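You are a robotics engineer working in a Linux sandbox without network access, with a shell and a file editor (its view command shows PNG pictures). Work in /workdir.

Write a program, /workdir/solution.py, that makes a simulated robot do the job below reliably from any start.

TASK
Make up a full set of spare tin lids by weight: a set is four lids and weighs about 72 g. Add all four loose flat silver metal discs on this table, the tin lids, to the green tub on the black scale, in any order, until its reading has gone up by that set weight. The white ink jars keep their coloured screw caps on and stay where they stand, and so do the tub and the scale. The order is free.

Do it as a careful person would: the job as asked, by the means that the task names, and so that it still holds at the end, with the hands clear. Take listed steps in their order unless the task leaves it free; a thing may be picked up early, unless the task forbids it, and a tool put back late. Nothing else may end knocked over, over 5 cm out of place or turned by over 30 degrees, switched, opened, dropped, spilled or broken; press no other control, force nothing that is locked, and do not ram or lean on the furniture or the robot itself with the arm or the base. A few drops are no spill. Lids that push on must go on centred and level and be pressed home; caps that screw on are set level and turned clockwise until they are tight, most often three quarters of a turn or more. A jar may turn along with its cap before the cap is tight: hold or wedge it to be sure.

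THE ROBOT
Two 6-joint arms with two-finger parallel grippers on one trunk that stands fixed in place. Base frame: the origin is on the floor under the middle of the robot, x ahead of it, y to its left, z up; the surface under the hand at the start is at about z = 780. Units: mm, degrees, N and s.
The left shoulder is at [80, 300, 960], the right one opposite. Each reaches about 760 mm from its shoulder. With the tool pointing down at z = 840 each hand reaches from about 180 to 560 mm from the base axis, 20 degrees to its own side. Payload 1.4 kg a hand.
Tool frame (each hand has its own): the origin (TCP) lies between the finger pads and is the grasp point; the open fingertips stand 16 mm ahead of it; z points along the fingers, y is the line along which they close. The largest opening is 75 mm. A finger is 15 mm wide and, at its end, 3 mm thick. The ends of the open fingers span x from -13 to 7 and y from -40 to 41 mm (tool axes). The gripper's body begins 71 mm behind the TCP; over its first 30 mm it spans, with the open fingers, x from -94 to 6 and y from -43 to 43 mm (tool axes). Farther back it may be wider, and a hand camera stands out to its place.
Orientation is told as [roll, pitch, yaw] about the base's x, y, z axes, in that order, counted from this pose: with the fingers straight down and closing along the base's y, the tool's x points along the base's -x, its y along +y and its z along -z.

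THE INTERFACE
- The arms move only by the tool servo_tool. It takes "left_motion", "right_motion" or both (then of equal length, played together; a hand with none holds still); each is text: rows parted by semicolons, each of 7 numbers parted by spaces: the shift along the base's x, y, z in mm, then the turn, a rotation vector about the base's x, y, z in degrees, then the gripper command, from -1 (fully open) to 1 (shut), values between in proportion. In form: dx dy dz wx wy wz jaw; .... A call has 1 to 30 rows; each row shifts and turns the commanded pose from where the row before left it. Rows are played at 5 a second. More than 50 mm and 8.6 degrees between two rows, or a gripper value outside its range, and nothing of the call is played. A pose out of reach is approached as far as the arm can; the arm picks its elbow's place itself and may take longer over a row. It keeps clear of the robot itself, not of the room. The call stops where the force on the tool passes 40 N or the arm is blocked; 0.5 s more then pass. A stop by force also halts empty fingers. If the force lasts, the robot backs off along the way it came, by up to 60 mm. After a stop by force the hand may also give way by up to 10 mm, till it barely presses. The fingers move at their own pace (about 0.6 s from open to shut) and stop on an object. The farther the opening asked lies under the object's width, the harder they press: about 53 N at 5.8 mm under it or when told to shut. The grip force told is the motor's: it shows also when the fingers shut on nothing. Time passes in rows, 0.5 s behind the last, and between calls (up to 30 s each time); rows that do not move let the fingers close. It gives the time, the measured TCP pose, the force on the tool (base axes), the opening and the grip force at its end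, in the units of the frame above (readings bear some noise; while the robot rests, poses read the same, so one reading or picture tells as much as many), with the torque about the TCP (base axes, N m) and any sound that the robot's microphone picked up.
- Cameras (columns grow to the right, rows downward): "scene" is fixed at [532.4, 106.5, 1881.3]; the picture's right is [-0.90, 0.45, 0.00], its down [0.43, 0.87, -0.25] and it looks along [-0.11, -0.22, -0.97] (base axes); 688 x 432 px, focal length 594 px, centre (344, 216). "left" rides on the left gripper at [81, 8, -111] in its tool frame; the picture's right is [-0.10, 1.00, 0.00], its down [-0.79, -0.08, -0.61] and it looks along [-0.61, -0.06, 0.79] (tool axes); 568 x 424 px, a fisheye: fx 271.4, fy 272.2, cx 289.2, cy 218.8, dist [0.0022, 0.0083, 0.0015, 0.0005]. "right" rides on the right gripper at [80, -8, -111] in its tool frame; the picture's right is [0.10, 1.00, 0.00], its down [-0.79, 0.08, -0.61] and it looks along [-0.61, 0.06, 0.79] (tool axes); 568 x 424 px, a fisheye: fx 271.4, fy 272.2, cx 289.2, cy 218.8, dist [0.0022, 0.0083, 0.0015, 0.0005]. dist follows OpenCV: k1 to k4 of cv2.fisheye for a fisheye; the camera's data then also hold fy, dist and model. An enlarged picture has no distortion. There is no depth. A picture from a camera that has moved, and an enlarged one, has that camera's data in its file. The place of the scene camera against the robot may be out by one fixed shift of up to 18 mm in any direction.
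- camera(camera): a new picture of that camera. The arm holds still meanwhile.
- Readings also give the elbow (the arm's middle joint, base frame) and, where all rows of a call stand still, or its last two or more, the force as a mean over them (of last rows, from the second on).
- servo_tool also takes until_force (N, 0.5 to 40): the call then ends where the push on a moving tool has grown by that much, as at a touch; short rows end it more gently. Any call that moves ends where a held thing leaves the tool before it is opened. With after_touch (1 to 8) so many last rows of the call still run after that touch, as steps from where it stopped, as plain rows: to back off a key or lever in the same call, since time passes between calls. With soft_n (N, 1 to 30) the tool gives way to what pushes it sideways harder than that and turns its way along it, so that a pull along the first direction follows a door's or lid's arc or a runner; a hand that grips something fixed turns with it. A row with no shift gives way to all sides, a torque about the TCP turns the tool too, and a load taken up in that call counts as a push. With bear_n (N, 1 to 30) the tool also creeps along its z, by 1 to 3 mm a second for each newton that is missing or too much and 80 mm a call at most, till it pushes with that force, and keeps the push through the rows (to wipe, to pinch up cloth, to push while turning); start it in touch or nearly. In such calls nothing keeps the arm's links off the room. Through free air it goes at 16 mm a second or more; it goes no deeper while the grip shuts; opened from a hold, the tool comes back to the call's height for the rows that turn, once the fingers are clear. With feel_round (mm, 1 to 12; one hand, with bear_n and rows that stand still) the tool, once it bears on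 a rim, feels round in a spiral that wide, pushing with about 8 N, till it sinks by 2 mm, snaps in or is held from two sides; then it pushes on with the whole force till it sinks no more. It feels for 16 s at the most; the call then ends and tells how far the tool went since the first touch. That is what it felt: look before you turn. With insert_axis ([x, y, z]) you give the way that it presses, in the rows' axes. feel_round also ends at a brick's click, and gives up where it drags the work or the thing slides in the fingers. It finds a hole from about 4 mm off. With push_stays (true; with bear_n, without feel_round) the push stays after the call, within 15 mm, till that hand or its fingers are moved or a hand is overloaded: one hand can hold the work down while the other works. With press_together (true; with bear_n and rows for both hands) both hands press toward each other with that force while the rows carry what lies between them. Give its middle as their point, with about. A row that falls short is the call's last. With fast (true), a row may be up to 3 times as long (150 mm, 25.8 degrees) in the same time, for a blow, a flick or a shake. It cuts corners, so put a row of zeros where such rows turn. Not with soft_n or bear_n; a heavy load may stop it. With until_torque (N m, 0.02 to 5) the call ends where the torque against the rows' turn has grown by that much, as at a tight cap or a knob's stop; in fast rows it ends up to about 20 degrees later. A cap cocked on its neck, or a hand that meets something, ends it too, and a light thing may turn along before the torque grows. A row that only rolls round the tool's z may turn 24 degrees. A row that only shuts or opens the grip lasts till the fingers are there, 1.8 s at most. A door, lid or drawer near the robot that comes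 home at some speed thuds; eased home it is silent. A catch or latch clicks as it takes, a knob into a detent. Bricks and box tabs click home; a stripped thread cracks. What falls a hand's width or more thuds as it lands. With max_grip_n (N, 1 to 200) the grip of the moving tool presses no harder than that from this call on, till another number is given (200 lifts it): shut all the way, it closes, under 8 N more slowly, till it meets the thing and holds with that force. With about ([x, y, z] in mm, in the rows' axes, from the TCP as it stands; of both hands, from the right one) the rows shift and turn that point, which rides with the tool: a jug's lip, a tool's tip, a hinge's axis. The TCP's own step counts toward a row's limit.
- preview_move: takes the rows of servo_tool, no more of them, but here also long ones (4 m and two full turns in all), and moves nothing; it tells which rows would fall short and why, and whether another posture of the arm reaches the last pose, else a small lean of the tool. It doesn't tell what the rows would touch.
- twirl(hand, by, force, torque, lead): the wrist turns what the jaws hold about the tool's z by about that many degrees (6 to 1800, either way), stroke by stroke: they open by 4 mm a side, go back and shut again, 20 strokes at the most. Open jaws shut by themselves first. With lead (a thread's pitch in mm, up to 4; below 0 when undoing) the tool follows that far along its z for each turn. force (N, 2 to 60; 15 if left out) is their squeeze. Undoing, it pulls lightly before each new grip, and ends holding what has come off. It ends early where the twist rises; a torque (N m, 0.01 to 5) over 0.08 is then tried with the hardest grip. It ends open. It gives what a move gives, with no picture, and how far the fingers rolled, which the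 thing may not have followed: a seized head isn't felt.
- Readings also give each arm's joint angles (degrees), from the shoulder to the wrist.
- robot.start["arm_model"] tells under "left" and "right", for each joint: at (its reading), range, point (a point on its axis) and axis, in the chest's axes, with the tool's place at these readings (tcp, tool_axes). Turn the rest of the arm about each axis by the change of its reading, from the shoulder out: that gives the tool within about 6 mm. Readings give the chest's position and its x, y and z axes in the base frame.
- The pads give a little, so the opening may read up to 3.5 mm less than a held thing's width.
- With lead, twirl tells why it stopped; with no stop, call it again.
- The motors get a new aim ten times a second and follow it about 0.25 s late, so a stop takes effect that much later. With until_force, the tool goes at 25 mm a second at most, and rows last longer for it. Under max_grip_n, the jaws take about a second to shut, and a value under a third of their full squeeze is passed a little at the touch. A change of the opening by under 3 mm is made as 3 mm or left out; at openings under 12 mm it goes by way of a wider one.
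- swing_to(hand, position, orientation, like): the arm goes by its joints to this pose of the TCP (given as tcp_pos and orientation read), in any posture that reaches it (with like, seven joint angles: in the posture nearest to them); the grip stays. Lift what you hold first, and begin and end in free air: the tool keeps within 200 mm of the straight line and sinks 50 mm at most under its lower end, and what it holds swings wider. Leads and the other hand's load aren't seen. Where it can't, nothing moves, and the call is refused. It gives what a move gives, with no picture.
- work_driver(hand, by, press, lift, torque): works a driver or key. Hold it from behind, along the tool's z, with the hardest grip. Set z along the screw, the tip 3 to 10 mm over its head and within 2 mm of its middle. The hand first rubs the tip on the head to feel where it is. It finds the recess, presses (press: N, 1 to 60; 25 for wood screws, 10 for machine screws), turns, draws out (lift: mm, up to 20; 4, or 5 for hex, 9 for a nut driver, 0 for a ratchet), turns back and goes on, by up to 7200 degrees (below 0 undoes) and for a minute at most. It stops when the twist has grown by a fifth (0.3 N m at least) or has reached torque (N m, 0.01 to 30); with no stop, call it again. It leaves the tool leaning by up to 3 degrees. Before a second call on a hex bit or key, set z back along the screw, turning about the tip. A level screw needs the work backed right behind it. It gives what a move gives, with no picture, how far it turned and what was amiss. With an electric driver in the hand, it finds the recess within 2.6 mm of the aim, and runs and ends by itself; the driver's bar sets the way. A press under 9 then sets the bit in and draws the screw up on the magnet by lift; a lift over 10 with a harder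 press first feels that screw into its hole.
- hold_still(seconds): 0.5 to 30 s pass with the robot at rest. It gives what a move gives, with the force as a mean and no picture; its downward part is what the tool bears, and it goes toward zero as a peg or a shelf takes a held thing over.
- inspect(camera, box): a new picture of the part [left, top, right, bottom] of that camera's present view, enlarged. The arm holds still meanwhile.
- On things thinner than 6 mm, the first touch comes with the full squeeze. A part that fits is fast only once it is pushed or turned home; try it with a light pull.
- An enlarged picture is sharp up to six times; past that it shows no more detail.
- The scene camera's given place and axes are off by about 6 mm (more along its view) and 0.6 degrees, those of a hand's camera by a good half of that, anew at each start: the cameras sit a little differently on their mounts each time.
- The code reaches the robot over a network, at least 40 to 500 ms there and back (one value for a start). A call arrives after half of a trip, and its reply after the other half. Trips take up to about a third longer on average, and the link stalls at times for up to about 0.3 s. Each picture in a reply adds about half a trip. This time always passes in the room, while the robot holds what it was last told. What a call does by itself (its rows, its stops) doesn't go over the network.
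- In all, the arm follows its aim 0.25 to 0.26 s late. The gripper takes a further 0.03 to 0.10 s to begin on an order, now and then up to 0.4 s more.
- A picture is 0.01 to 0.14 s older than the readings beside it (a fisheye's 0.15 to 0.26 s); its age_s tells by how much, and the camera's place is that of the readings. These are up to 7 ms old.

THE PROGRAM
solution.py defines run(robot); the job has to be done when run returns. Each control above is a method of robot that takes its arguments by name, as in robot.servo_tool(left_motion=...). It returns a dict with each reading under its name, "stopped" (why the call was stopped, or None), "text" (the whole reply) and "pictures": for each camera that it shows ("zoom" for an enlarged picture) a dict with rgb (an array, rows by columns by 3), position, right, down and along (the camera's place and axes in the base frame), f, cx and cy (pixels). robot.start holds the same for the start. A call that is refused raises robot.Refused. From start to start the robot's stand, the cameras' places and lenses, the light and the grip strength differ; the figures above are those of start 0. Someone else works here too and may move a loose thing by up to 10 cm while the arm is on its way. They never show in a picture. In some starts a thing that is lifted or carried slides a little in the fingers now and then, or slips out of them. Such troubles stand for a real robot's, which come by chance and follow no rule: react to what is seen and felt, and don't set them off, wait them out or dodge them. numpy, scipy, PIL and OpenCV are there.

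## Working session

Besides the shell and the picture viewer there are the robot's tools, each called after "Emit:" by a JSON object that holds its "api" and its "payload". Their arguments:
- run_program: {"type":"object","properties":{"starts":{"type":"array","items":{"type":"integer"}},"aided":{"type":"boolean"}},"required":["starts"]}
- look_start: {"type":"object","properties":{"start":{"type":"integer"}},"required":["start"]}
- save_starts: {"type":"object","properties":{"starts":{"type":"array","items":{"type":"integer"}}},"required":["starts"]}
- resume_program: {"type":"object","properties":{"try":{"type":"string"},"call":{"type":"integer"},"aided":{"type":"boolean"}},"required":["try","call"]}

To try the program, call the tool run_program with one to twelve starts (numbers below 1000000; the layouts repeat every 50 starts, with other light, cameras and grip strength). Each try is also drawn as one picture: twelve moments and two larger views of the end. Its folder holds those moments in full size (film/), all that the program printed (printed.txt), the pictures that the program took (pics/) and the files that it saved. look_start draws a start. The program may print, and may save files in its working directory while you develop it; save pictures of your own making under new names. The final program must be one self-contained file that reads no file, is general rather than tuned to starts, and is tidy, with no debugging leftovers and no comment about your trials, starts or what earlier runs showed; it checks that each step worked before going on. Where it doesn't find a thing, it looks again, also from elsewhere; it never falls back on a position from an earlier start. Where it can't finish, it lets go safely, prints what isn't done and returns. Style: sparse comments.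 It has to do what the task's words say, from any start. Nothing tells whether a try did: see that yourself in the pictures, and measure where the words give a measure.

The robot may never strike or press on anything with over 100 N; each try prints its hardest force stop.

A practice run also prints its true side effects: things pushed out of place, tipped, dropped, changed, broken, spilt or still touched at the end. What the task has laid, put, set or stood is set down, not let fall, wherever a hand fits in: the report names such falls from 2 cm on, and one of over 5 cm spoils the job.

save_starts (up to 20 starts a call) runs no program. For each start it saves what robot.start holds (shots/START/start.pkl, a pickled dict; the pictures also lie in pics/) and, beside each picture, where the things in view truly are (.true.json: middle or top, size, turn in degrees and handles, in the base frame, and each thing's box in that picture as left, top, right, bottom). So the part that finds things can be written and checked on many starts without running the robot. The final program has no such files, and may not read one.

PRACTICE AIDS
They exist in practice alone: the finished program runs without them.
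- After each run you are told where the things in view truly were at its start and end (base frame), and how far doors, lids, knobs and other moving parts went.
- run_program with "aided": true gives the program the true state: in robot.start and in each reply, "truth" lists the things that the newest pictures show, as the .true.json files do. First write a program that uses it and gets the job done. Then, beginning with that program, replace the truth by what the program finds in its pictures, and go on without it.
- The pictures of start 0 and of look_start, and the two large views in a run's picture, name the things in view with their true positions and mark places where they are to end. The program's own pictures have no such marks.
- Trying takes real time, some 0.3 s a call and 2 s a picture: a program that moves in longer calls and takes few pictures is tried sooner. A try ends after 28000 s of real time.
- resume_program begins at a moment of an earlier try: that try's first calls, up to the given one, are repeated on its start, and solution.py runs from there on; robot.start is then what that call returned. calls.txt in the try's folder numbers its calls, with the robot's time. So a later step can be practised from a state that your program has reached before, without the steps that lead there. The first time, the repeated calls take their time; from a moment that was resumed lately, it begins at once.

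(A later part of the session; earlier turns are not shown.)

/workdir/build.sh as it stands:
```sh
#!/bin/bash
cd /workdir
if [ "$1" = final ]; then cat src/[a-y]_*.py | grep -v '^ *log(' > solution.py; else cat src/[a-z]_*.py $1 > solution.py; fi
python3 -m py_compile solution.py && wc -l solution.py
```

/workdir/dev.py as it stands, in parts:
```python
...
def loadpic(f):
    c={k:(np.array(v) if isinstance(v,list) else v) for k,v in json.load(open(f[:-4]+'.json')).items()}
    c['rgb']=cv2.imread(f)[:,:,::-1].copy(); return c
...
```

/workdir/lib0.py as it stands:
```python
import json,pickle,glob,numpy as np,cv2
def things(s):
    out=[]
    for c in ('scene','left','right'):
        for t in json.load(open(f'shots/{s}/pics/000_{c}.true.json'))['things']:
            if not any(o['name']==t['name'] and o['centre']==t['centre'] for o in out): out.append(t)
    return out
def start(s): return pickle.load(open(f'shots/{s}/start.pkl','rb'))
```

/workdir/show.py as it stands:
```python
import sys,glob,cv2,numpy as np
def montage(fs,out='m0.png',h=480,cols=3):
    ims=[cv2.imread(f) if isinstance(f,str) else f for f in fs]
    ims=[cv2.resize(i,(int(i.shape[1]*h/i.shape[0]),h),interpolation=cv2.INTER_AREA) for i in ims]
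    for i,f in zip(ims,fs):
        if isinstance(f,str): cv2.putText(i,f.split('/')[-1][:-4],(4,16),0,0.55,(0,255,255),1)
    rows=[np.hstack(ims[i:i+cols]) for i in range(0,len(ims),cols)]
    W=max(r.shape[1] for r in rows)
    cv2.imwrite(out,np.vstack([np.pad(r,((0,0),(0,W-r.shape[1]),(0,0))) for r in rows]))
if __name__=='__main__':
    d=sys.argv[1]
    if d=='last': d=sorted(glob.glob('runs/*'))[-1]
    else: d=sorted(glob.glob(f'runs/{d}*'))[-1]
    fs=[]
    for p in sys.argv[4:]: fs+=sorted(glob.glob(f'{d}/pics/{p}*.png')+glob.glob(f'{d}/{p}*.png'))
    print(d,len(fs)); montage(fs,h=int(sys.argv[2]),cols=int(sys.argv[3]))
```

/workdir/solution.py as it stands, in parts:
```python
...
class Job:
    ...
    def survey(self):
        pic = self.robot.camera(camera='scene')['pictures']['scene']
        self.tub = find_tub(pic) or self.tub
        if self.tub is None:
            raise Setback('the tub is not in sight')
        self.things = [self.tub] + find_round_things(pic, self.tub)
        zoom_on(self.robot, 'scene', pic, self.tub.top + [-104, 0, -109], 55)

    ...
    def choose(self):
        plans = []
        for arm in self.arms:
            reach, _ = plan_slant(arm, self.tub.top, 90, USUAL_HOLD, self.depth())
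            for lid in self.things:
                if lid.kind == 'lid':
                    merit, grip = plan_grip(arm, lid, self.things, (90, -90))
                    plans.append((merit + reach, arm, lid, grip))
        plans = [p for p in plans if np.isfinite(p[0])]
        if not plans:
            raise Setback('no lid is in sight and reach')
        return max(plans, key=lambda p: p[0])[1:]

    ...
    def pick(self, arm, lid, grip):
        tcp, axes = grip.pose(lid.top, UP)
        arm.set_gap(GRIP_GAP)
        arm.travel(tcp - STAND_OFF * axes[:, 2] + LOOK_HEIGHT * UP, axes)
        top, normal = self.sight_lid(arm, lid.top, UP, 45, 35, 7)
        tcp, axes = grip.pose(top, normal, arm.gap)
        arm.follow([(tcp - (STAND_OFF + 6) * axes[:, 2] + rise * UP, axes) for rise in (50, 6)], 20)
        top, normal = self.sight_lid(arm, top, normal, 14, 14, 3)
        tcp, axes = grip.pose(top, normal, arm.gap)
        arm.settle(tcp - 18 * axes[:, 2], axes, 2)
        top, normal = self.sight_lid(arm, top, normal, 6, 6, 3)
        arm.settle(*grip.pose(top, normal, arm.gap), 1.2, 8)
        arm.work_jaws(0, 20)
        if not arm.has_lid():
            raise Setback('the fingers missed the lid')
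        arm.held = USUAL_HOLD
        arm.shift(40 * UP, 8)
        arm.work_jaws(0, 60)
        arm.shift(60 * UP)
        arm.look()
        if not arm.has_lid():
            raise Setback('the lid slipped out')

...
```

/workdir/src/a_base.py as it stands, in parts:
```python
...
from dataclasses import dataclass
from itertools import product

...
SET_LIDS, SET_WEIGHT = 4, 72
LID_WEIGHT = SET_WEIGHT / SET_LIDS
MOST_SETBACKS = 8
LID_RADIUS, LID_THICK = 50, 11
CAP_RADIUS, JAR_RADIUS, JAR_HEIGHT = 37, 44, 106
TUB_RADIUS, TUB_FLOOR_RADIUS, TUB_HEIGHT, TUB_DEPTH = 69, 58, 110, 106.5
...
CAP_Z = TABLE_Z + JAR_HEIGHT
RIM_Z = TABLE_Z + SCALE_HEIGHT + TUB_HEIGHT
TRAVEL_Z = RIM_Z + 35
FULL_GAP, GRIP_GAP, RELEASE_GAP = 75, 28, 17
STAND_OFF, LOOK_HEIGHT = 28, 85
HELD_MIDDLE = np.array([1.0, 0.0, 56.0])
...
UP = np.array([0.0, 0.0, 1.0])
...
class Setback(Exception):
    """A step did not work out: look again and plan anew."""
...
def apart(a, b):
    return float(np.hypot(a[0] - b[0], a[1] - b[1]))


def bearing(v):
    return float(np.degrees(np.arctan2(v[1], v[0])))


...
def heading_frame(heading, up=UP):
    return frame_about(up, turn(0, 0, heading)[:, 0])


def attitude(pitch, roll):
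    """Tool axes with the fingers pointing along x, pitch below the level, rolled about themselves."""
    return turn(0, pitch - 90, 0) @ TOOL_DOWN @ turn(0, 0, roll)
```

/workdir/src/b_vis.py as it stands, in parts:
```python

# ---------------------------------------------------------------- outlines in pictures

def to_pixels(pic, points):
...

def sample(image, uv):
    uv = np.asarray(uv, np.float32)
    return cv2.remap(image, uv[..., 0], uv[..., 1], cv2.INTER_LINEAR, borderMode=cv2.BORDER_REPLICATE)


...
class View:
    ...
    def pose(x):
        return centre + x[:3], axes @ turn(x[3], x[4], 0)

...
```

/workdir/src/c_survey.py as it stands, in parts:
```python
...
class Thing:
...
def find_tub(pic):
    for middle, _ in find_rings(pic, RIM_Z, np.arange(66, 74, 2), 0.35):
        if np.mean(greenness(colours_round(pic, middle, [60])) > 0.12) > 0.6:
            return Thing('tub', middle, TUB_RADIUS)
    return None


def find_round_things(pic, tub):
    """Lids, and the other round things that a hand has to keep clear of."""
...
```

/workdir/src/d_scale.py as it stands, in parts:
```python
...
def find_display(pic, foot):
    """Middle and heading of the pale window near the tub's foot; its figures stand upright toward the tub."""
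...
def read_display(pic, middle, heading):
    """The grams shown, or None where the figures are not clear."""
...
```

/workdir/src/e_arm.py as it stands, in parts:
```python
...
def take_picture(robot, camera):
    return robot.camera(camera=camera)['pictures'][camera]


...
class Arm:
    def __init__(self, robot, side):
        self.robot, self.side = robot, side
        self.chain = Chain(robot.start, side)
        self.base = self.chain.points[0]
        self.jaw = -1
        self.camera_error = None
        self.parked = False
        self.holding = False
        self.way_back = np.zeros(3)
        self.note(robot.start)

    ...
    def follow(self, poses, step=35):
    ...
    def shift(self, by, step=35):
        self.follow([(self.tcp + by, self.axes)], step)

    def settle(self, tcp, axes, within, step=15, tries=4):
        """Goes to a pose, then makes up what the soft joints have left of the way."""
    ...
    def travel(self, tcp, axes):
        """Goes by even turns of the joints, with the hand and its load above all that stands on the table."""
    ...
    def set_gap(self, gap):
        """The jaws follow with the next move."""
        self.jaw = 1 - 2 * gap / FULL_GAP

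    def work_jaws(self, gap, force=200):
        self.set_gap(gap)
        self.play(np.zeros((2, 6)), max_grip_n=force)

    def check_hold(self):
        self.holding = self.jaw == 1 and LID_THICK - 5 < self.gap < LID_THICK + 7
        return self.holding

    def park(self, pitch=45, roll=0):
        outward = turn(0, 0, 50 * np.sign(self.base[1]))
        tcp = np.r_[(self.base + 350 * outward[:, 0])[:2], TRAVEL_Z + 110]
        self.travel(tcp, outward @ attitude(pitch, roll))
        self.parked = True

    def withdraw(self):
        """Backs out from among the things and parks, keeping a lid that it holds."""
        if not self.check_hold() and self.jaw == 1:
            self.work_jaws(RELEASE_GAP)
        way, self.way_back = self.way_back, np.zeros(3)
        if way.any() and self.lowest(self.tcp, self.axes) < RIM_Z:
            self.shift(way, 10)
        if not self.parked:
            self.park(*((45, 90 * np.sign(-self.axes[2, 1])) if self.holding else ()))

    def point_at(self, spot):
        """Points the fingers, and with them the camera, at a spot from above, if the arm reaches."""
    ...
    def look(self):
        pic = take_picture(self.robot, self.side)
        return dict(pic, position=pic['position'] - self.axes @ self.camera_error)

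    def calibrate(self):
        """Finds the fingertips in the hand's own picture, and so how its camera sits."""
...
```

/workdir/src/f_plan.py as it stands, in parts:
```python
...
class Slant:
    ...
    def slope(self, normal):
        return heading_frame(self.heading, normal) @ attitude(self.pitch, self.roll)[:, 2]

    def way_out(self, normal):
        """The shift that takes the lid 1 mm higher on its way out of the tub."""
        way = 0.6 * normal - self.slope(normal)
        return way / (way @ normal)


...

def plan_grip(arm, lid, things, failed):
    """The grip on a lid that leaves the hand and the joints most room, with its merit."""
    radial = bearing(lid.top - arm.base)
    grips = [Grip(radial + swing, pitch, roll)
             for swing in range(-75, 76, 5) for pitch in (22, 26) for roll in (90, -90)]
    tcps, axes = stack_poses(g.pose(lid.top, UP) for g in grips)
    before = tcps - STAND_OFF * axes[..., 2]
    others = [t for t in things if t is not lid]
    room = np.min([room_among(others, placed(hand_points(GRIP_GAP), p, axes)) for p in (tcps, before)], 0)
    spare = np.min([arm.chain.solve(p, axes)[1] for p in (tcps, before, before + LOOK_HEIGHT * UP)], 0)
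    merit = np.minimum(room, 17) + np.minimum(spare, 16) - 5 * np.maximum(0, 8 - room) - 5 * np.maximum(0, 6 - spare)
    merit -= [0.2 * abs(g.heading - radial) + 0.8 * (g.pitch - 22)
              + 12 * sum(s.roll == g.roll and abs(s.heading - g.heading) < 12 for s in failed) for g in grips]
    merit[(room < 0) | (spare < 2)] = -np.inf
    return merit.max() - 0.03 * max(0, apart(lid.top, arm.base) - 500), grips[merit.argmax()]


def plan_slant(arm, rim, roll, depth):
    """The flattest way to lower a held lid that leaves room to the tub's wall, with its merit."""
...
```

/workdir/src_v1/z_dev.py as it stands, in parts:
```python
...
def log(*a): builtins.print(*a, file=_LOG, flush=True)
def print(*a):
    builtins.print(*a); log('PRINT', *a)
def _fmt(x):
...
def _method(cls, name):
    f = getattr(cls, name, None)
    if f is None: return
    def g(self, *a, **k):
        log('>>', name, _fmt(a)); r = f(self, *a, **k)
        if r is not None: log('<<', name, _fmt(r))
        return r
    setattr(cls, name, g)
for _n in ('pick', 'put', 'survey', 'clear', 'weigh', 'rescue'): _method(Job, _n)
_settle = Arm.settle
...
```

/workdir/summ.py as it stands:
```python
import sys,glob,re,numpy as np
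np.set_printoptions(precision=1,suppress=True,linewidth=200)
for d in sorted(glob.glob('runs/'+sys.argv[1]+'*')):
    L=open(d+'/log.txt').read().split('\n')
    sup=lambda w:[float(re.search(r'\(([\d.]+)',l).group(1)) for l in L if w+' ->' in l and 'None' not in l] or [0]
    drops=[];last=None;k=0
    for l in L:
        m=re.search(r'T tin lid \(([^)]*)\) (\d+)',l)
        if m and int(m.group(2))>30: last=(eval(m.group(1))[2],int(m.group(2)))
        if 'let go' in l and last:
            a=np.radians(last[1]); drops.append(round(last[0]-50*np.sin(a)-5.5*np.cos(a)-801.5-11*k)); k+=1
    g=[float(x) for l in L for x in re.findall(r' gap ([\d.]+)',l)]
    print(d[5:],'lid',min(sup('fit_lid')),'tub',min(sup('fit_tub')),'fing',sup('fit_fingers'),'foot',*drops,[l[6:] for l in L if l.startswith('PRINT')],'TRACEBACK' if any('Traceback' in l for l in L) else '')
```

```bash
cd /workdir && python3 - <<'EOF'
def sub(f, a, b, n=1):
    s=open(f).read(); assert s.count(a)==1, (f,a,s.count(a))
    open(f,'w').write(s.replace(a,b))
f='src/e_arm.py'
sub(f,"self.park(*((45, 90 * np.sign(-self.axes[2, 1])) if self.holding else ()))","self.park(45, self.grip_roll() if self.holding else 0)")
sub(f,"    def park(self, pitch=45, roll=0):","    def grip_roll(self):\n        return 90 * np.sign(self.axes[2, 1])\n\n    def park(self, pitch, roll):")
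sub(f,"        self.holding = False\n","        self.holding = False\n        self.taken_at = None\n")
EOF
cat > src/g_job.py <<'EOF'


# ---------------------------------------------------------------- the job

def sight(fit, least, name, arm, *guess):
    support, middle, normal = fit(arm.look(), *guess)
    if support < least:
        raise Setback(f'the {name} is not where it was')
    return middle, normal


sight_lid = partial(sight, fit_lid, 0.38, 'lid')
sight_tub = partial(sight, fit_tub, 0.45, 'tub')


def pick(arm, lid, grip):
    tcp, axes = grip.pose(lid.top, UP)
    arm.set_gap(GRIP_GAP)
    arm.travel(tcp - STAND_OFF * axes[:, 2] + LOOK_HEIGHT * UP, axes)
    top, normal = sight_lid(arm, lid.top, UP, 45, 35, 7)
    tcp, axes = grip.pose(top, normal, arm.gap)
    arm.way_back = -35 * axes[:, 2]
    arm.follow([(tcp - (STAND_OFF + 6) * axes[:, 2] + rise * UP, axes) for rise in (50, 6)], 20)
    top, normal = sight_lid(arm, top, normal, 14, 14, 3)
    tcp, axes = grip.pose(top, normal, arm.gap)
    arm.settle(tcp - 18 * axes[:, 2], axes, 2)
    top, normal = sight_lid(arm, top, normal, 6, 6, 3)
    arm.settle(*grip.pose(top, normal, arm.gap), 1.2, 8)
    arm.work_jaws(0, LIGHT_GRIP)
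    if not arm.check_hold():
        raise Setback('the fingers missed the lid')
    arm.taken_at = arm.tcp, arm.axes
    arm.shift(40 * UP, 8)
    arm.work_jaws(0, FIRM_GRIP)
    arm.shift(60 * UP)
    arm.way_back = np.zeros(3)
    if not arm.check_hold():
        raise Setback('the lid slipped out')


def put_back(arm):
    tcp, axes = arm.taken_at
    arm.travel(tcp + 100 * UP, axes)
    arm.settle(tcp + 45 * UP, axes, 3)
    arm.work_jaws(0, LIGHT_GRIP)
    arm.way_back = -35 * axes[:, 2]
    arm.follow([(tcp + 3 * UP, axes)], 6)
    arm.work_jaws(GRIP_GAP)


def put(arm, tub, depth):
    merit, slant = plan_slant(arm, tub.top, arm.grip_roll(), depth)
    if merit == -np.inf:
        raise Setback(f'the tub is out of the {arm.side} arm\'s reach')
    tcp, axes = slant.pose(tub.top, UP, depth)
    arm.travel(tcp + (depth + TRAVEL_Z - RIM_Z) * slant.way_out(UP), axes)
    rim, normal = sight_tub(arm, tub.top, UP, 45, 35, 7)
    tcp, axes = slant.pose(rim, normal, depth)
    out = slant.way_out(normal)
    arm.way_back = depth * out
    for height in (depth + 5, 50):
        arm.follow([(tcp + height * out, axes)], 20)
    rim, normal = sight_tub(arm, rim, normal, 10, 10, 3)
    tcp, axes = slant.pose(rim, normal, depth)
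    for height in (30, 15, 4, 3):
        if (arm.tcp - tcp) @ normal > height + 2:
            arm.follow([(tcp + height * out, axes)], 6)
    if not arm.check_hold():
        raise Setback('the lid slipped out')
    log('    let go', arm.tcp - tcp)
    arm.work_jaws(RELEASE_GAP)
    arm.shift(-25 * slant.slope(normal), 5)


class Job:
    def __init__(self, robot):
        self.robot = robot
        self.arms = [Arm(robot, 'right'), Arm(robot, 'left')]
        self.tub = None
        self.things = []
        self.jars = []
        self.failed = []
        self.count = 0
        self.empty_weight = None
        self.gain = None

    def lids(self):
        return [thing for thing in self.things if thing.kind == 'lid']

    def lids_astray(self):
        return SET_LIDS - self.count - len(self.lids()) - sum(arm.holding for arm in self.arms)

    def look_about(self, study, spots):
        """Has the scene studied, then each spot through a hand's camera, till study is content."""
        if study('scene', take_picture(self.robot, 'scene')):
            return True
        for spot in spots:
            free = [arm for arm in self.arms if not arm.holding]
            for arm in sorted(free, key=lambda a: apart(a.base, spot)):
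                if arm.point_at(spot):
                    content = study(arm.side, arm.look())
                    arm.withdraw()
                    if content:
                        return True
        return False

    def note_things(self, _, pic):
        self.tub = self.tub or find_tub(pic)
        for thing in find_round_things(pic, self.tub):
            if not any(apart(thing.top, known.top) < 70 for known in self.lids() + self.jars * (thing.kind != 'lid')):
                self.things = [t for t in self.things if apart(t.top, thing.top) > 40] + [thing]
        return self.tub is not None and self.lids_astray() <= 0

    def survey(self):
        self.tub, self.things = None, []
        self.look_about(self.note_things, [np.array([x, y, CAP_Z]) for x in (600, 450) for y in (0, -250, 250)])
        if self.tub is None:
            raise Setback('the tub is not in sight')

    def read_scale(self, camera, pic):
        foot = self.tub.top - (TUB_HEIGHT - 1) * UP
        window = find_display(pic, foot)
        if window is None:
            return False
        zoom = self.robot.inspect(camera=camera, box=box_round(pic, window[0], 55))['pictures']['zoom']
        window = find_display(zoom, foot)
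        grams = read_display(zoom, *window) if window else None
        if grams is None:
            return False
        if self.empty_weight is None:
            self.empty_weight = grams - LID_WEIGHT * self.count
        lids = (grams - self.empty_weight) / LID_WEIGHT
        if abs(lids - round(lids)) > 0.3 or abs(lids - self.count) > 1.3:
            return False
        self.gain = grams - self.empty_weight
        return True

    def weigh(self):
        """Checks the count of lids in the tub against the scale."""
        self.gain = None
        foot = self.tub.top - TUB_HEIGHT * UP
        spots = [foot + 100 * heading_frame(bearing(-foot) + swing)[:, 0] for swing in (0, -40, 40)]
        if not self.look_about(self.read_scale, spots):
            print('The scale cannot be read.')
            return
        counted, self.count = self.count, round(self.gain / LID_WEIGHT)
        if self.count < counted:
            raise Setback('the scale did not take up the last lid')

    def depth(self):
        return TUB_DEPTH - LID_THICK * self.count

    def choose(self):
        plans = []
        for arm in self.arms:
            reach, _ = plan_slant(arm, self.tub.top, 90, self.depth())
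            for lid in self.lids():
                others = [t for t in self.things + self.jars if apart(t.top, lid.top) > LID_RADIUS]
                failed = [grip for place, grip in self.failed if apart(place, lid.top) < LID_RADIUS]
                merit, grip = plan_grip(arm, lid, others + [self.tub], failed)
                plans.append((merit + reach - 5 * len(failed), arm, lid, grip))
        plans = [plan for plan in plans if plan[0] > -np.inf]
        if not plans:
            raise Setback('no lid is in sight and reach')
        return max(plans, key=lambda plan: plan[0])[1:]

    def add_lid(self):
        arm = next((arm for arm in self.arms if arm.holding), None)
        if arm is None:
            arm, lid, grip = self.choose()
            self.jars.append(Thing('jar', lid.top - LID_THICK * UP, JAR_RADIUS))
            try:
                pick(arm, lid, grip)
            except Setback:
                self.failed.append((lid.top, grip))
                raise
        put(arm, self.tub, self.depth())
        self.count += 1

    def clear_hands(self):
        for arm in self.arms:
            if arm.camera_error is None:
                arm.calibrate()
            arm.withdraw()

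    def fill(self):
        setbacks = 0
        while setbacks < MOST_SETBACKS:
            try:
                self.clear_hands()
                self.survey()
                self.weigh()
                if self.count >= SET_LIDS:
                    return
                self.add_lid()
            except (Setback, self.robot.Refused) as setback:
                print(f'Setback: {setback}.')
                setbacks += 1

    def finish(self):
        for arm in self.arms:
            try:
                arm.withdraw()
                if arm.holding:
                    put_back(arm)
                    arm.withdraw()
            except (Setback, self.robot.Refused) as setback:
                print(f'The {arm.side} hand may not be clear: {setback}.')
        reading = 'could not be checked' if self.gain is None else f'has gone up by {self.gain:.0f} g'
        state = 'Done' if self.count >= SET_LIDS else 'Not done'
        print(f'{state}: {self.count} of {SET_LIDS} lids are in the tub, and the reading {reading}.')


def run(robot):
    job = Job(robot)
    job.fill()
    job.finish()
EOF
python3 - <<'EOF'
def sub(f, a, b, n=1):
    s=open(f).read(); assert s.count(a)==1, (f,a,s.count(a))
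    open(f,'w').write(s.replace(a,b))
sub('/workdir/src/a_base.py',"from itertools import product","from functools import partial\nfrom itertools import product")
sub('/workdir/src/a_base.py',"STAND_OFF, LOOK","LIGHT_GRIP, FIRM_GRIP = 20, 60\nSTAND_OFF, LOOK")
sub('/workdir/src/b_vis.py',"def sample(image",'''def box_round(pic, point, half):
    u, v = to_pixels(pic, point)
    span = half * pic['f'] / np.linalg.norm(point - pic['position'])
    height, width = pic['rgb'].shape[:2]
    return [int(b) for b in np.clip([u - span, v - span, u + span, v + span], 0, [width, height] * 2)]


def sample(image''')
f='/workdir/src/f_plan.py'
sub(f,"def plan_grip(arm, lid, things, failed):","def plan_grip(arm, lid, others, failed):")
sub(f,"    others = [t for t in things if t is not lid]\n","")
f='/workdir/src/z_dev.py'
sub(f,"for _n in ('pick', 'put', 'survey', 'clear', 'weigh', 'rescue'): _method(Job, _n)","""for _n in ('survey', 'weigh', 'rescue'): _method(Job, _n)
sight_lid = partial(sight, fit_lid, *sight_lid.args[1:]); sight_tub = partial(sight, fit_tub, *sight_tub.args[1:])
def _func(name):
    f = globals().get(name)
    if f is None: return
    def g(*a, **k):
        log('>>', name, _fmt(a)); return f(*a, **k)
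    globals()[name] = g
for _n in ('pick', 'put', 'put_back'): _func(_n)""")
EOF
./build.sh
```

```text
1038 solution.py
```

```bash
cd /workdir && python3 - <<'EOF'
def sub(f, a, b, n=1):
    s=open(f).read(); assert s.count(a)==1, (f,a,s.count(a))
    open(f,'w').write(s.replace(a,b))
f='src/g_job.py'
sub(f,"""            if not any(apart(thing.top, known.top) < 70 for known in self.lids() + self.jars * (thing.kind != 'lid')):
                self.things = [t for t in self.things if apart(t.top, thing.top) > 40] + [thing]
""","""            if all(apart(thing.top, lid.top) > SAME_PLACE for lid in self.lids()):
                self.things.append(thing)
""")
sub(f,"apart(t.top, lid.top) > LID_RADIUS]","apart(t.top, lid.top) > SAME_PLACE]")
sub(f,"apart(place, lid.top) < LID_RADIUS]","apart(place, lid.top) < SAME_PLACE]")
sub('src/a_base.py',"STAND_OFF, LOOK","SAME_PLACE = 70\nSTAND_OFF, LOOK")
EOF
./build.sh; cat > t13.py <<'EOF'
exec(open('dev.py').read())
import collections
for d in sorted(glob.glob('runs/020*')+glob.glob('runs/019*')):
    out=[]
    fs=sorted(glob.glob(d+'/pics/*.png'))
    for i,f in enumerate(fs):
        if f.endswith('scene.png') and '/000_' not in f:
            p=loadpic(f); tub=find_tub(p); th=find_round_things(p,tub)
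            foot=tub.top-109*UP
            w=find_display(p,foot); z=loadpic(fs[i+1]); w2=find_display(z,foot)
            out.append((sum(t.kind=='lid' for t in th),sum(t.kind=='pot' for t in th),w is not None,w2 and read_display(z,*w2)))
    print(d,out)
EOF
python3 t13.py
```

```text
1039 solution.py
runs/019_start24 [(4, 5, True, 70), (3, 6, True, 88), (2, 7, True, 106), (1, 8, True, 124), (0, 9, True, 142)]
runs/019_start25 [(4, 2, True, 70), (3, 4, True, 88), (2, 4, True, 106), (1, 5, True, 124), (0, 6, True, 142)]
runs/019_start26 [(4, 0, False, None), (3, 1, False, None), (2, 2, False, None), (1, 3, False, None), (0, 4, False, None)]
runs/019_start27 [(4, 1, True, 70), (3, 2, True, 88), (2, 3, True, 106), (1, 4, True, 124), (0, 5, True, 142)]
runs/020_start1030 [(4, 4, True, 70), (3, 5, True, 88), (2, 6, True, 106), (1, 7, True, 124), (0, 8, True, 142)]
runs/020_start1044 [(4, 3, True, 70), (3, 3, True, 88), (2, 4, True, 106), (1, 5, True, 124), (0, 6, True, 142)]
runs/020_start135 [(4, 0, True, 70), (3, 1, True, 88), (2, 2, True, 106), (1, 3, True, None), (0, 4, True, 142)]
runs/020_start20037 [(4, 4, True, 70), (3, 5, True, 88), (2, 6, True, 106), (1, 7, True, 124), (0, 9, True, 142)]
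runs/020_start500041 [(4, 2, False, 70), (3, 3, True, 88), (2, 4, True, 106), (1, 5, True, 124), (0, 6, True, 142)]
runs/020_start777785 [(4, 6, True, 70), (3, 7, True, 88), (2, 8, True, 106), (1, 9, True, 124), (0, 10, True, 142)]
runs/020_start85 [(4, 3, True, 70), (3, 4, True, 88), (2, 5, True, 106), (1, 6, True, 124), (0, 7, True, 142)]
runs/020_start900012 [(4, 5, True, 70), (3, 6, True, 88), (2, 7, True, 106), (1, 8, True, 124), (0, 9, True, 142)]
```

Emit:
{"api": "run_program", "payload": {"starts": [26,135,28], "aided": true}}

```text
start 26: the program ran to its end; ended at 269 s after 154 calls; force stops 0; side effects: none; picture: runs/021_start26/film.png
truly, at the start (base frame, mm): tin lid middle [440.0, 100.0, 892.0], turned -90.0 degrees; green tub middle [568.0, -100.0, 853.0], turned -90.0 degrees; tin lid middle [440.0, -300.0, 892.0], turned -90.0 degrees; tin lid middle [590.0, 50.0, 892.0], turned -90.0 degrees; tin lid middle [590.0, -300.0, 892.0], turned -90.0 degrees; lid middle [440.0, -300.0, 878.0], turned -90.0 degrees; blue ink jar middle [440.0, -300.0, 831.0], turned -90.0 degrees; lid middle [440.0, 100.0, 878.0], turned -90.0 degrees; red ink jar middle [440.0, 100.0, 831.0], turned -90.0 degrees; ink scale tare button middle [464.0, -155.0, 799.0], slid to -0.0 (shut 0.0, open 2.0); red ink pot middle [615.0, 285.0, 828.0], turned -10.0 degrees; black rag middle [634.0, 400.0, 789.0], its own corners [[565.0, 348.0, 780.0], [700.0, 342.0, 780.0], [706.0, 466.0, 780.0], [552.0, 464.0, 784.0]], 74% lying open; lid middle [590.0, -300.0, 878.0], turned -90.0 degrees; green ink jar middle [590.0, -300.0, 831.0], turned -90.0 degrees; lid middle [590.0, 50.0, 878.0], turned -90.0 degrees; yellow ink jar middle [590.0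, 50.0, 831.0], turned -90.0 degrees
truly, at the end (base frame, mm): green tub middle [567.0, -100.0, 853.0], turned -90.0 degrees; tin lid middle [570.0, -99.0, 840.0], turned -80.0 degrees; tin lid middle [569.0, -93.0, 829.0], turned -107.0 degrees; lid middle [440.0, -300.0, 878.0], turned -90.0 degrees; blue ink jar middle [440.0, -300.0, 831.0], turned -90.0 degrees; lid middle [590.0, -300.0, 878.0], turned -90.0 degrees; green ink jar middle [590.0, -300.0, 831.0], turned -90.0 degrees
truly, parts that move: ink scale tare button slides from 0 (shut) to 2 (open) mm: -0 at the start, -0 to -0 on the way, -0 at the end
Done: 4 of 4 lids are in the tub, and the reading has gone up by 72 g.

start 135: the program ran to its end; ended at 209 s after 133 calls; force stops 0; side effects: none; picture: runs/021_start135/film.png
truly, at the start (base frame, mm): tin lid middle [390.0, 100.0, 892.0], turned -90.0 degrees; green tub middle [518.0, -100.0, 853.0], turned -90.0 degrees; tin lid middle [390.0, -300.0, 892.0], turned -90.0 degrees; tin lid middle [540.0, 50.0, 892.0], turned -90.0 degrees; tin lid middle [540.0, -300.0, 892.0], turned -90.0 degrees; lid middle [390.0, -300.0, 878.0], turned -90.0 degrees; blue ink jar middle [390.0, -300.0, 831.0], turned -90.0 degrees; red ink pot middle [565.0, 285.0, 828.0], turned -10.0 degrees; ink scale tare button middle [414.0, -155.0, 799.0], slid to -0.0 (shut 0.0, open 2.0); lid middle [390.0, 100.0, 878.0], turned -90.0 degrees; red ink jar middle [390.0, 100.0, 831.0], turned -90.0 degrees; lid middle [540.0, -300.0, 878.0], turned -90.0 degrees; black rag middle [584.0, 400.0, 789.0], its own corners [[515.0, 348.0, 780.0], [650.0, 342.0, 780.0], [656.0, 466.0, 780.0], [502.0, 464.0, 784.0]], 74% lying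 open; green ink jar middle [540.0, -300.0, 831.0], turned -90.0 degrees; green ink pot middle [675.0, 300.0, 828.0], turned -50.0 degrees; lid middle [540.0, 50.0, 878.0], turned -90.0 degrees
truly, at the end (base frame, mm): green tub middle [518.0, -100.0, 853.0], turned -90.0 degrees; tin lid middle [525.0, -101.0, 818.0], turned -20.0 degrees; tin lid middle [524.0, -96.0, 829.0], turned -83.0 degrees; tin lid middle [521.0, -93.0, 840.0], turned -105.0 degrees; lid middle [390.0, -300.0, 878.0], turned -90.0 degrees; blue ink jar middle [390.0, -300.0, 831.0], turned -90.0 degrees; lid middle [540.0, -300.0, 878.0], turned -90.0 degrees; green ink jar middle [540.0, -300.0, 831.0], turned -90.0 degrees; long squeegee middle [581.0, 743.0, 811.0], turned -92.0 degrees
truly, parts that move: ink scale tare button slides from 0 (shut) to 2 (open) mm: -0 at the start, -0 to -0 on the way, -0 at the end
Done: 4 of 4 lids are in the tub, and the reading has gone up by 72 g.

start 28: the program ran to its end; ended at 207 s after 126 calls; force stops 0; side effects: none; picture: runs/021_start28/film.png
truly, at the start (base frame, mm): tin lid middle [490.0, 150.0, 892.0], turned -90.0 degrees; green tub middle [618.0, -50.0, 853.0], turned -90.0 degrees; tin lid middle [490.0, -250.0, 892.0], turned -90.0 degrees; tin lid middle [640.0, 100.0, 892.0], turned -90.0 degrees; tin lid middle [640.0, -250.0, 892.0], turned -90.0 degrees; lid middle [490.0, -250.0, 878.0], turned -90.0 degrees; blue ink jar middle [490.0, -250.0, 831.0], turned -90.0 degrees; lid middle [490.0, 150.0, 878.0], turned -90.0 degrees; red ink jar middle [490.0, 150.0, 831.0], turned -90.0 degrees; ink scale tare button middle [514.0, -105.0, 799.0], slid to -0.0 (shut 0.0, open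 2.0); lid middle [640.0, -250.0, 878.0], turned -90.0 degrees; green ink jar middle [640.0, -250.0, 831.0], turned -90.0 degrees; red ink pot middle [665.0, 335.0, 828.0], turned -10.0 degrees; lid middle [640.0, 100.0, 878.0], turned -90.0 degrees; yellow ink jar middle [640.0, 100.0, 831.0], turned -90.0 degrees; ink scale middle [600.0, -50.0, 789.0], turned -90.0 degrees
truly, at the end (base frame, mm): tin lid middle [621.0, -49.0, 818.0], turned -125.0 degrees; green tub middle [618.0, -50.0, 853.0], turned -90.0 degrees; tin lid middle [612.0, -50.0, 807.0], turned -47.0 degrees; tin lid middle [627.0, -47.0, 840.0], turned -77.0 degrees; tin lid middle [614.0, -44.0, 829.0], turned -102.0 degrees; lid middle [490.0, -250.0, 878.0], turned -90.0 degrees
truly, parts that move: ink scale tare button slides from 0 (shut) to 2 (open) mm: -0 at the start, -0 to -0 on the way, -0 at the end
Done: 4 of 4 lids are in the tub, and the reading has gone up by 72 g.
```

```bash
cd /workdir && python3 summ.py 021; grep -A12 ">> weigh" runs/021_start26/log.txt | grep -v " T " | cut -c1-170 | head -45; ls runs/021_start26/pics/*.png | head -16; python3 show.py 021_start26 330 4 00[6-9] 01[0-3]
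```

```text
021_start135 lid 0.59 tub 0.72 fing [0.82, 0.85, 0.91] foot 5 3 7 7 ['Done: 4 of 4 lids are in the tub, and the reading has gone up by 72 g.'] 
021_start26 lid 0.62 tub 0.77 fing [0.7, 0.81, 0.72, 0.64, 0.93] foot 5 5 6 4 ['Done: 4 of 4 lids are in the tub, and the reading has gone up by 72 g.'] 
021_start28 lid 0.57 tub 0.75 fing [0.86, 0.88] foot 5 5 1 8 ['Done: 4 of 4 lids are in the tub, and the reading has gone up by 72 g.'] 
>> weigh ()
  [14] camera scene pic 7
  [15] t30.8 right [ 414.9 -100.1  982.1] gap 75.1 F [-3.6 -1.8 -1.6] q [29. 26. 71. 68. 90.  1.] 
  [16] camera right pic 8
  [17] inspect right pic 9
    read_display -> 70
  [18] t35.9 right [ 287.5 -566.4 1049.2] gap 75.1 F [ 1.3 -0.7  2.6] q [-49. -12. 108.  40.  90.  -0.] 
    plan_slant -> (33.94, Slant(22.65, 61, 90, 10, 30))
    plan_slant -> (24.23, Slant(-38.21, 58, 90, 10, 38))
>> pick (right, Thing(lid, [432. 102. 897.], 50), Grip(47.20, 22, 90))
  [19] t41.9 right [ 381.8   44.6 1001. ] gap 27.5 F [ 0.2 -0.4  2.3] q [ 39.   4. 132. -23.  84.  87.] 
  [20] camera right pic 10
    fit_lid -> (0.62, [431.6 107.6 921.1], n[-4.9 -0.5])
--
>> weigh ()
  [48] camera scene pic 16
  [49] inspect scene pic 17
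    read_display -> None
  [50] t91.5 right [412.8 -99.7 987.3] gap 75.1 F [-3.4 -2.7 -2.2] q [30. 25. 72. 67. 90.  0.] 
  [51] camera right pic 18
  [52] inspect right pic 19
    read_display -> 88
  [53] t96.6 right [ 284.8 -570.6 1049.8] gap 75.1 F [ 0.9 -0.6  0.3] q [-50. -12. 108.  40.  90.  -1.] 
    plan_slant -> (38.36, Slant(22.74, 58, 90, 10, 34))
    plan_slant -> (36.69, Slant(-38.32, 55, 90, 10, 38))
>> pick (right, Thing(lid, [ 430. -288.  897.], 50), Grip(-23.16, 22, -90))
  [54] t102.3 right [ 363.8 -258.6  990.4] gap 27.8 F [2.  2.  0.4] q [ 38. -16. 146.   0. 144. -55.] 
--
>> weigh ()
  [84] camera scene pic 26
  [85] inspect scene pic 27
    read_display -> None
  [86] t155.3 right [413.5 -95.7 985.2] gap 74.8 F [-5.  -2.5 -2. ] q [30. 26. 71. 68. 90.  1.] 
  [87] camera right pic 28
  [88] inspect right pic 29
    read_display -> 106
  [89] t160.5 right [ 283.6 -570.6 1050.3] gap 74.8 F [ 2.5 -1.8  2.3] q [-50. -12. 108.  40.  90.  -1.] 
    plan_slant -> (42.25, Slant(22.74, 52, 90, 5, 38))
    plan_slant -> (42.25, Slant(-38.32, 52, 90, 5, 38))
>> pick (right, Thing(lid, [ 576. -290.  897.], 50), Grip(31.10, 22, 90))
  [90] t165.0 right [ 512.2 -331.   996.9] gap 27.8 F [ 0.2 -0.5  1.9] q [-23.  14. 117.  -7.  42.  63.] 
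--
>> weigh ()
  [117] camera scene pic 36
  [118] inspect scene pic 37
runs/021_start26/pics/000_left.png
runs/021_start26/pics/000_right.png
runs/021_start26/pics/000_scene.png
runs/021_start26/pics/004_right.png
runs/021_start26/pics/006_right.png
runs/021_start26/pics/009_right.png
runs/021_start26/pics/011_right.png
runs/021_start26/pics/015_left.png
runs/021_start26/pics/016_scene.png
runs/021_start26/pics/017_scene.png
runs/021_start26/pics/019_right.png
runs/021_start26/pics/020_zoom.png
runs/021_start26/pics/025_right.png
runs/021_start26/pics/027_right.png
runs/021_start26/pics/034_right.png
runs/021_start26/pics/045_right.png
runs/021_start26 3
```

View /workdir/m0.png

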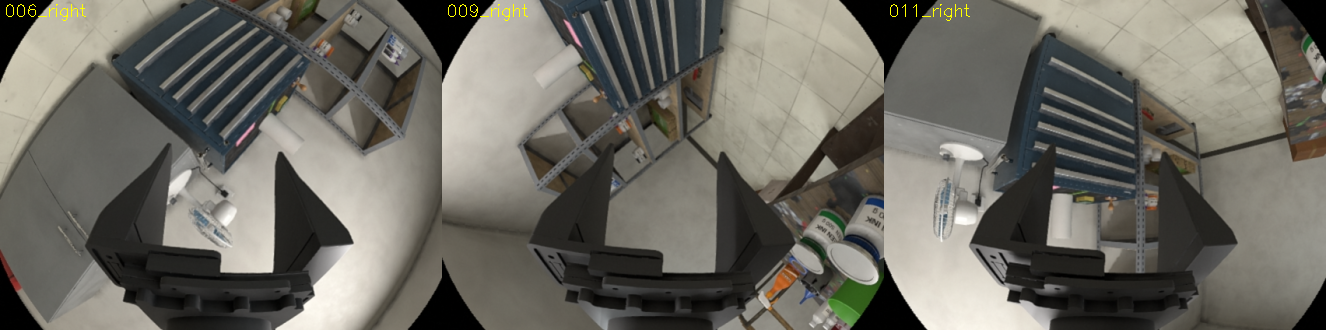

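```bash
cd /workdir && python3 show.py 021_start26 400 3 017 019 020
```

```text
runs/021_start26 3
```

View /workdir/m0.png

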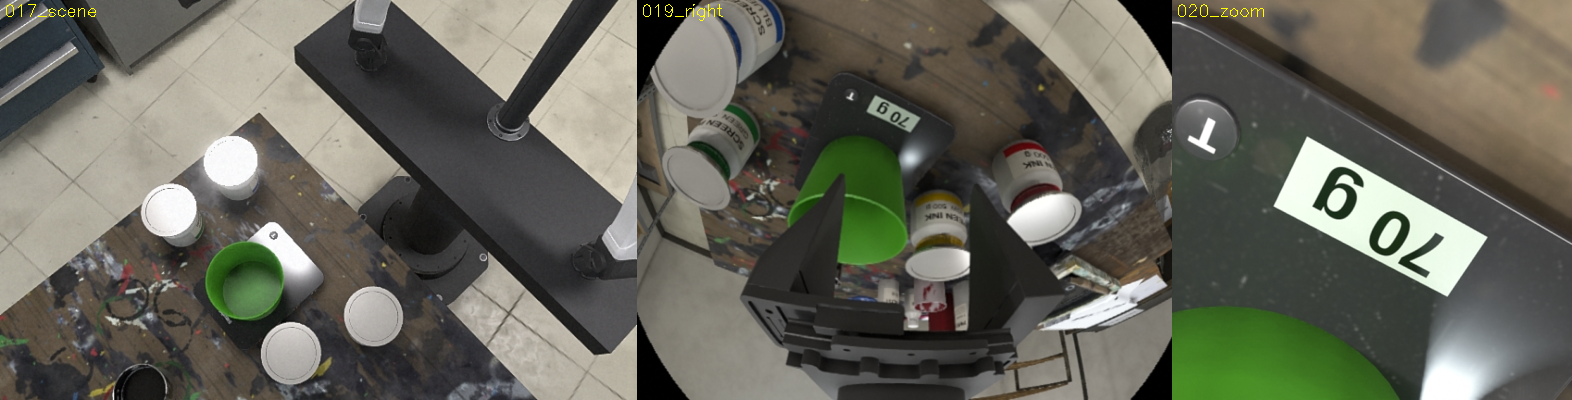

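```bash
cd /workdir && cat > x3.py <<'EOF'

_tp = take_picture
def take_picture(robot, camera):
    p = _tp(robot, camera)
    return dict(p, rgb=p['rgb'] * 0) if camera == 'scene' else p
MOST_SETBACKS = 2
def put(arm, tub, depth):
    raise Setback('forced')
EOF
./build.sh x3.py
```

```text
1047 solution.py
```

Emit:
{"api": "run_program", "payload": {"starts": [25,35], "aided": true}}

```text
start 25: the program ran to its end; ended at 119 s after 58 calls; force stops 0; side effects: none; picture: runs/022_start25/film.png
truly, at the start (base frame, mm): tin lid middle [490.0, 100.0, 892.0], turned -90.0 degrees; green tub middle [618.0, -100.0, 853.0], turned -90.0 degrees; tin lid middle [490.0, -300.0, 892.0], turned -90.0 degrees; tin lid middle [640.0, 50.0, 892.0], turned -90.0 degrees; tin lid middle [640.0, -300.0, 892.0], turned -90.0 degrees; lid middle [490.0, -300.0, 878.0], turned -90.0 degrees; blue ink jar middle [490.0, -300.0, 831.0], turned -90.0 degrees; ink scale tare button middle [514.0, -155.0, 799.0], slid to -0.0 (shut 0.0, open 2.0); lid middle [490.0, 100.0, 878.0], turned -90.0 degrees; red ink jar middle [490.0, 100.0, 831.0], turned -90.0 degrees; lid middle [640.0, -300.0, 878.0], turned -90.0 degrees; green ink jar middle [640.0, -300.0, 831.0], turned -90.0 degrees; red ink pot middle [665.0, 285.0, 828.0], turned -10.0 degrees; ink scale middle [600.0, -100.0, 789.0], turned -90.0 degrees; black rag middle [684.0, 400.0, 789.0], its own corners [[615.0, 348.0, 780.0], [750.0, 342.0, 780.0], [756.0, 466.0, 780.0], [602.0, 464.0, 784.0]], 74% lying open; lid middle [640.0, 50.0, 878.0], turned -90.0 degrees
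truly, at the end (base frame, mm): tin lid middle [489.0, 101.0, 892.0], turned -90.0 degrees; green tub middle [618.0, -100.0, 853.0], turned -90.0 degrees; tin lid middle [490.0, -300.0, 892.0], turned -90.0 degrees; tin lid middle [640.0, 50.0, 892.0], turned -90.0 degrees; tin lid middle [640.0, -300.0, 892.0], turned -90.0 degrees; lid middle [490.0, -300.0, 878.0], turned -90.0 degrees; blue ink jar middle [490.0, -300.0, 831.0], turned -90.0 degrees
truly, parts that move: ink scale tare button slides from 0 (shut) to 2 (open) mm: -0 at the start, -0 to -0 on the way, -0 at the end
Setback: forced.
Setback: forced.
Not done: 0 of 4 lids are in the tub, and the reading has gone up by 0 g.

start 35: the program ran to its end; ended at 182 s after 74 calls; force stops 0; side effects: none; picture: runs/022_start35/film.png
truly, at the start (base frame, mm): tin lid middle [390.0, 100.0, 892.0], turned -90.0 degrees; green tub middle [518.0, -100.0, 853.0], turned -90.0 degrees; tin lid middle [390.0, -300.0, 892.0], turned -90.0 degrees; tin lid middle [540.0, 50.0, 892.0], turned -90.0 degrees; tin lid middle [540.0, -300.0, 892.0], turned -90.0 degrees; lid middle [390.0, -300.0, 878.0], turned -90.0 degrees; blue ink jar middle [390.0, -300.0, 831.0], turned -90.0 degrees; red ink pot middle [565.0, 285.0, 828.0], turned -10.0 degrees; ink scale tare button middle [414.0, -155.0, 799.0], slid to -0.0 (shut 0.0, open 2.0); lid middle [390.0, 100.0, 878.0], turned -90.0 degrees; red ink jar middle [390.0, 100.0, 831.0], turned -90.0 degrees; lid middle [540.0, -300.0, 878.0], turned -90.0 degrees; black rag middle [584.0, 400.0, 789.0], its own corners [[515.0, 348.0, 780.0], [650.0, 342.0, 780.0], [656.0, 466.0, 780.0], [502.0, 464.0, 784.0]], 74% lying open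; green ink jar middle [540.0, -300.0, 831.0], turned -90.0 degrees; lid middle [540.0, 50.0, 878.0], turned -90.0 degrees; green ink pot middle [675.0, 300.0, 828.0], turned -50.0 degrees
truly, at the end (base frame, mm): tin lid middle [396.0, 110.0, 892.0], turned -91.0 degrees; green tub middle [518.0, -100.0, 853.0], turned -90.0 degrees; tin lid middle [390.0, -300.0, 892.0], turned -90.0 degrees; tin lid middle [540.0, 50.0, 892.0], turned -90.0 degrees; tin lid middle [540.0, -300.0, 892.0], turned -90.0 degrees; lid middle [390.0, -300.0, 878.0], turned -90.0 degrees; blue ink jar middle [390.0, -300.0, 831.0], turned -90.0 degrees; lid middle [540.0, -300.0, 878.0], turned -90.0 degrees; green ink jar middle [540.0, -300.0, 831.0], turned -90.0 degrees; black rag middle [584.0, 400.0, 789.0], its own corners [[515.0, 348.0, 780.0], [650.0, 342.0, 780.0], [656.0, 466.0, 780.0], [502.0, 464.0, 784.0]], 74% lying open
truly, parts that move: ink scale tare button slides from 0 (shut) to 2 (open) mm: -0 at the start, -0 to -0 on the way, -0 at the end
Setback: forced.
Setback: forced.
Not done: 0 of 4 lids are in the tub, and the reading has gone up by 0 g.
```

```bash
cd /workdir && for s in 25 35; do grep -E "find_|>>|read_d|fit_lid" runs/022_start$s/log.txt | cut -c1-330; done
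```

```text
>> survey ()
    find_tub -> None
    find_round_things -> ()
    find_tub -> Thing(tub, [ 622. -100.  908.], 69)
    find_round_things -> (Thing(lid, [632.  46. 897.], 50), Thing(lid, [ 658. -298.  897.], 50), Thing(pot, [630.4 237.8 886. ], 44), Thing(pot, [731.4 263.1 886. ], 44), Thing(lid, [480.  80. 897.], 50), Thing(lid, [ 502. -306.  897.], 50), Thing(pot, [834.5 170.4 886. ], 44))
>> weigh ()
    read_display -> 70
>> pick (right, Thing(lid, [480.  80. 897.], 50), Grip(42.13, 22, 90))
    fit_lid -> (0.68, [483.5 100.9 910.8], n[-3.   0.5])
    fit_lid -> (0.79, [479.9 102.8 908.7], n[-3.1  0.6])
    fit_lid -> (0.72, [478.7 103.1 907.7], n[-3.   0.6])
>> survey ()
    find_tub -> None
    find_round_things -> ()
    find_tub -> Thing(tub, [ 636. -136.  908.], 69)
    find_round_things -> (Thing(pot, [504.6  92.5 886. ], 44), Thing(pot, [698.3 277.8 886. ], 44), Thing(lid, [666.  22. 897.], 50), Thing(pot, [833.  286.2 886. ], 46.00))
    find_round_things -> (Thing(pot, [515.8  70.2 886. ], 44), Thing(pot, [694.7 257.5 886. ], 44), Thing(pot, [827.2 270.1 886. ], 44.00))
    find_round_things -> (Thing(pot, [523.1  70.8 886. ], 44), Thing(pot, [731.7 266.8 886. ], 46.00), Thing(lid, [ 504. -364.  897.], 50), Thing(pot, [445.1 131.9 886. ], 44))
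>> weigh ()
    read_display -> 70
>> put_back (right)
>> survey ()
    find_tub -> None
    find_round_things -> ()
    find_tub -> Thing(tub, [530. -98. 908.], 69)
    find_round_things -> (Thing(lid, [556.  54. 897.], 50), Thing(lid, [ 548. -302.  897.], 50), Thing(pot, [685.4 280.3 886. ], 44), Thing(pot, [767.6 -96.6 886. ], 44), Thing(pot, [576.  263.4 886. ], 44), Thing(pot, [ 788.6 -157.7  886. ], 44))
    find_round_things -> (Thing(lid, [536.  48. 897.], 50), Thing(pot, [533.5 278.1 886. ], 44), Thing(pot, [624.1 292.8 886. ], 44), Thing(pot, [727.3 -25.1 886. ], 44))
    find_round_things -> (Thing(pot, [511.8  68.4 886. ], 44.00), Thing(pot, [ 391.7 -289.8  886. ], 48.00), Thing(lid, [370. 110. 897.], 50))
    find_round_things -> (Thing(lid, [402. 116. 897.], 50), Thing(lid, [558.  62. 897.], 50), Thing(pot, [760.1 -87.  886. ], 44), Thing(pot, [694.9 306.6 886. ], 44), Thing(pot, [783.3 193.  886. ], 44))
    find_round_things -> (Thing(lid, [406. 104. 897.], 50), Thing(lid, [562.  54. 897.], 50), Thing(lid, [ 398. -300.  897.], 50), Thing(lid, [ 554. -304.  897.], 50), Thing(pot, [577.6 265.9 886. ], 44), Thing(pot, [687.1 284.9 886. ], 44))
>> weigh ()
    read_display -> 70
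>> pick (right, Thing(lid, [370. 110. 897.], 50), Grip(52.90, 22, 90))
    fit_lid -> (0.61, [382.7 103.6 913.7], n[-0.3 -2.5])
    fit_lid -> (0.67, [383.2 100.  910.9], n[-0.4 -2.2])
    fit_lid -> (0.61, [384.3 100.  909.8], n[-0.4 -2.3])
>> survey ()
    find_tub -> None
    find_round_things -> ()
    find_tub -> Thing(tub, [ 530. -110.  908.], 69)
    find_round_things -> (Thing(lid, [536.  48. 897.], 50), Thing(pot, [533.6 278.1 886. ], 44), Thing(pot, [622.  292.8 886. ], 44), Thing(pot, [727.3 -23.  886. ], 44))
    find_round_things -> (Thing(pot, [513.7  68.5 886. ], 44.00), Thing(pot, [ 393.7 -293.6  886. ], 48.00), Thing(pot, [368.4 108.5 886. ], 44))
    find_round_things -> (Thing(pot, [528.9  54.4 886. ], 48.00), Thing(pot, [381.5  98.6 886. ], 44), Thing(pot, [501.5 281.9 886. ], 44), Thing(lid, [ 550. -286.  897.], 50), Thing(pot, [581.6 298.7 886. ], 44), Thing(pot, [ 524.7 -246.9  886. ], 44))
>> weigh ()
    read_display -> None
    read_display -> 70
>> put_back (right)
```

```bash
cd /workdir && python3 -c "
import lib0
for t in lib0.things(1):
    if t['centre'][2]>770 and t['centre'][0]<900: print(t['name'],t['centre'],t.get('size'))
"; cat res1.py | cut -c1-200; tail -5 runs/016_start1/calls.txt | cut -c1-200
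```

```text
tin lid [440.0, 100.0, 892.0] [100.0, 100.0, 11.0]
green tub [568.0, -100.0, 853.0] [140.0, 136.0, 110.0]
tin lid [440.0, -300.0, 892.0] [100.0, 100.0, 11.0]
tin lid [590.0, 50.0, 892.0] [100.0, 100.0, 11.0]
tin lid [590.0, -300.0, 892.0] [100.0, 100.0, 11.0]
lid [440.0, -300.0, 878.0] [74.0, 74.0, 16.0]
blue ink jar [440.0, -300.0, 831.0] [88.0, 88.0, 103.0]
lid [440.0, 100.0, 878.0] [74.0, 74.0, 16.0]
red ink jar [440.0, 100.0, 831.0] [88.0, 88.0, 103.0]
ink scale tare button [464.0, -155.0, 799.0] None
red ink pot [615.0, 285.0, 828.0] [87.0, 85.0, 95.0]
black rag [634.0, 400.0, 789.0] None
lid [590.0, -300.0, 878.0] [74.0, 74.0, 16.0]
green ink jar [590.0, -300.0, 831.0] [88.0, 88.0, 103.0]
lid [590.0, 50.0, 878.0] [74.0, 74.0, 16.0]
yellow ink jar [590.0, 50.0, 831.0] [88.0, 88.0, 103.0]

_MODEL= {'arm_model': {'left': {'at': [0.04, 26.71, 0.0, 93.21, 60.09, 90.31, -0.25], 'range': [[-148.0, 173.0], [-88.0, 118.0], [0.0, 0.0], [2.0, 175.0], [-88.0, 88.0], [2.0, 178.0], [-118.0, 118.0]]
_run2=run
def run(robot):
    robot.start.update(_MODEL); _run2(robot)

30 49.1 s servo_tool
31 50.3 s servo_tool
32 57.0 s servo_tool
33 59.6 s servo_tool
34 59.8 s camera
```

```bash
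cd /workdir && cat > x2.py <<'EOF'

def _do(self):
    arm=self.arms[1]; arm.camera_error=np.array([-1.6,-6.3,2.0])
    top=np.array([450,240,791.]); n=UP
    def pose(top,n,back,h,pitch=90):
        F=heading_frame(70,n); A=F@attitude(pitch,0)
        tip=top+F[:,0]*back+n*(h-11)
        return tip-A@[6.5,0,16],A
    p,A=pose(top,n,33,150,90); arm.travel(p,A)
    top,n=sight_lid(arm,top,n,45,35,7)
    p,A=pose(top,n,40,30); arm.follow([(p,A)])
    top,n=sight_lid(arm,top,n,10,10,3)
    p,A=pose(top,n,40,14); arm.settle(p,A,1.5)
    p,A=pose(top,n,40,2); arm.settle(p,A,1.5,6)
    arm.look()
    p,A=pose(top,n,26,2); arm.follow([(p,A)],3)
    arm.look()
    arm.work_jaws(0,15); arm.look()
    arm.shift(40*UP,8); arm.look()
    arm.work_jaws(0,50); arm.shift(20*UP,8); arm.look()
Job.fill=_do
Job.finish=lambda s:0
EOF
./build.sh "x2.py res1.py"
```

```text
1067 solution.py
```

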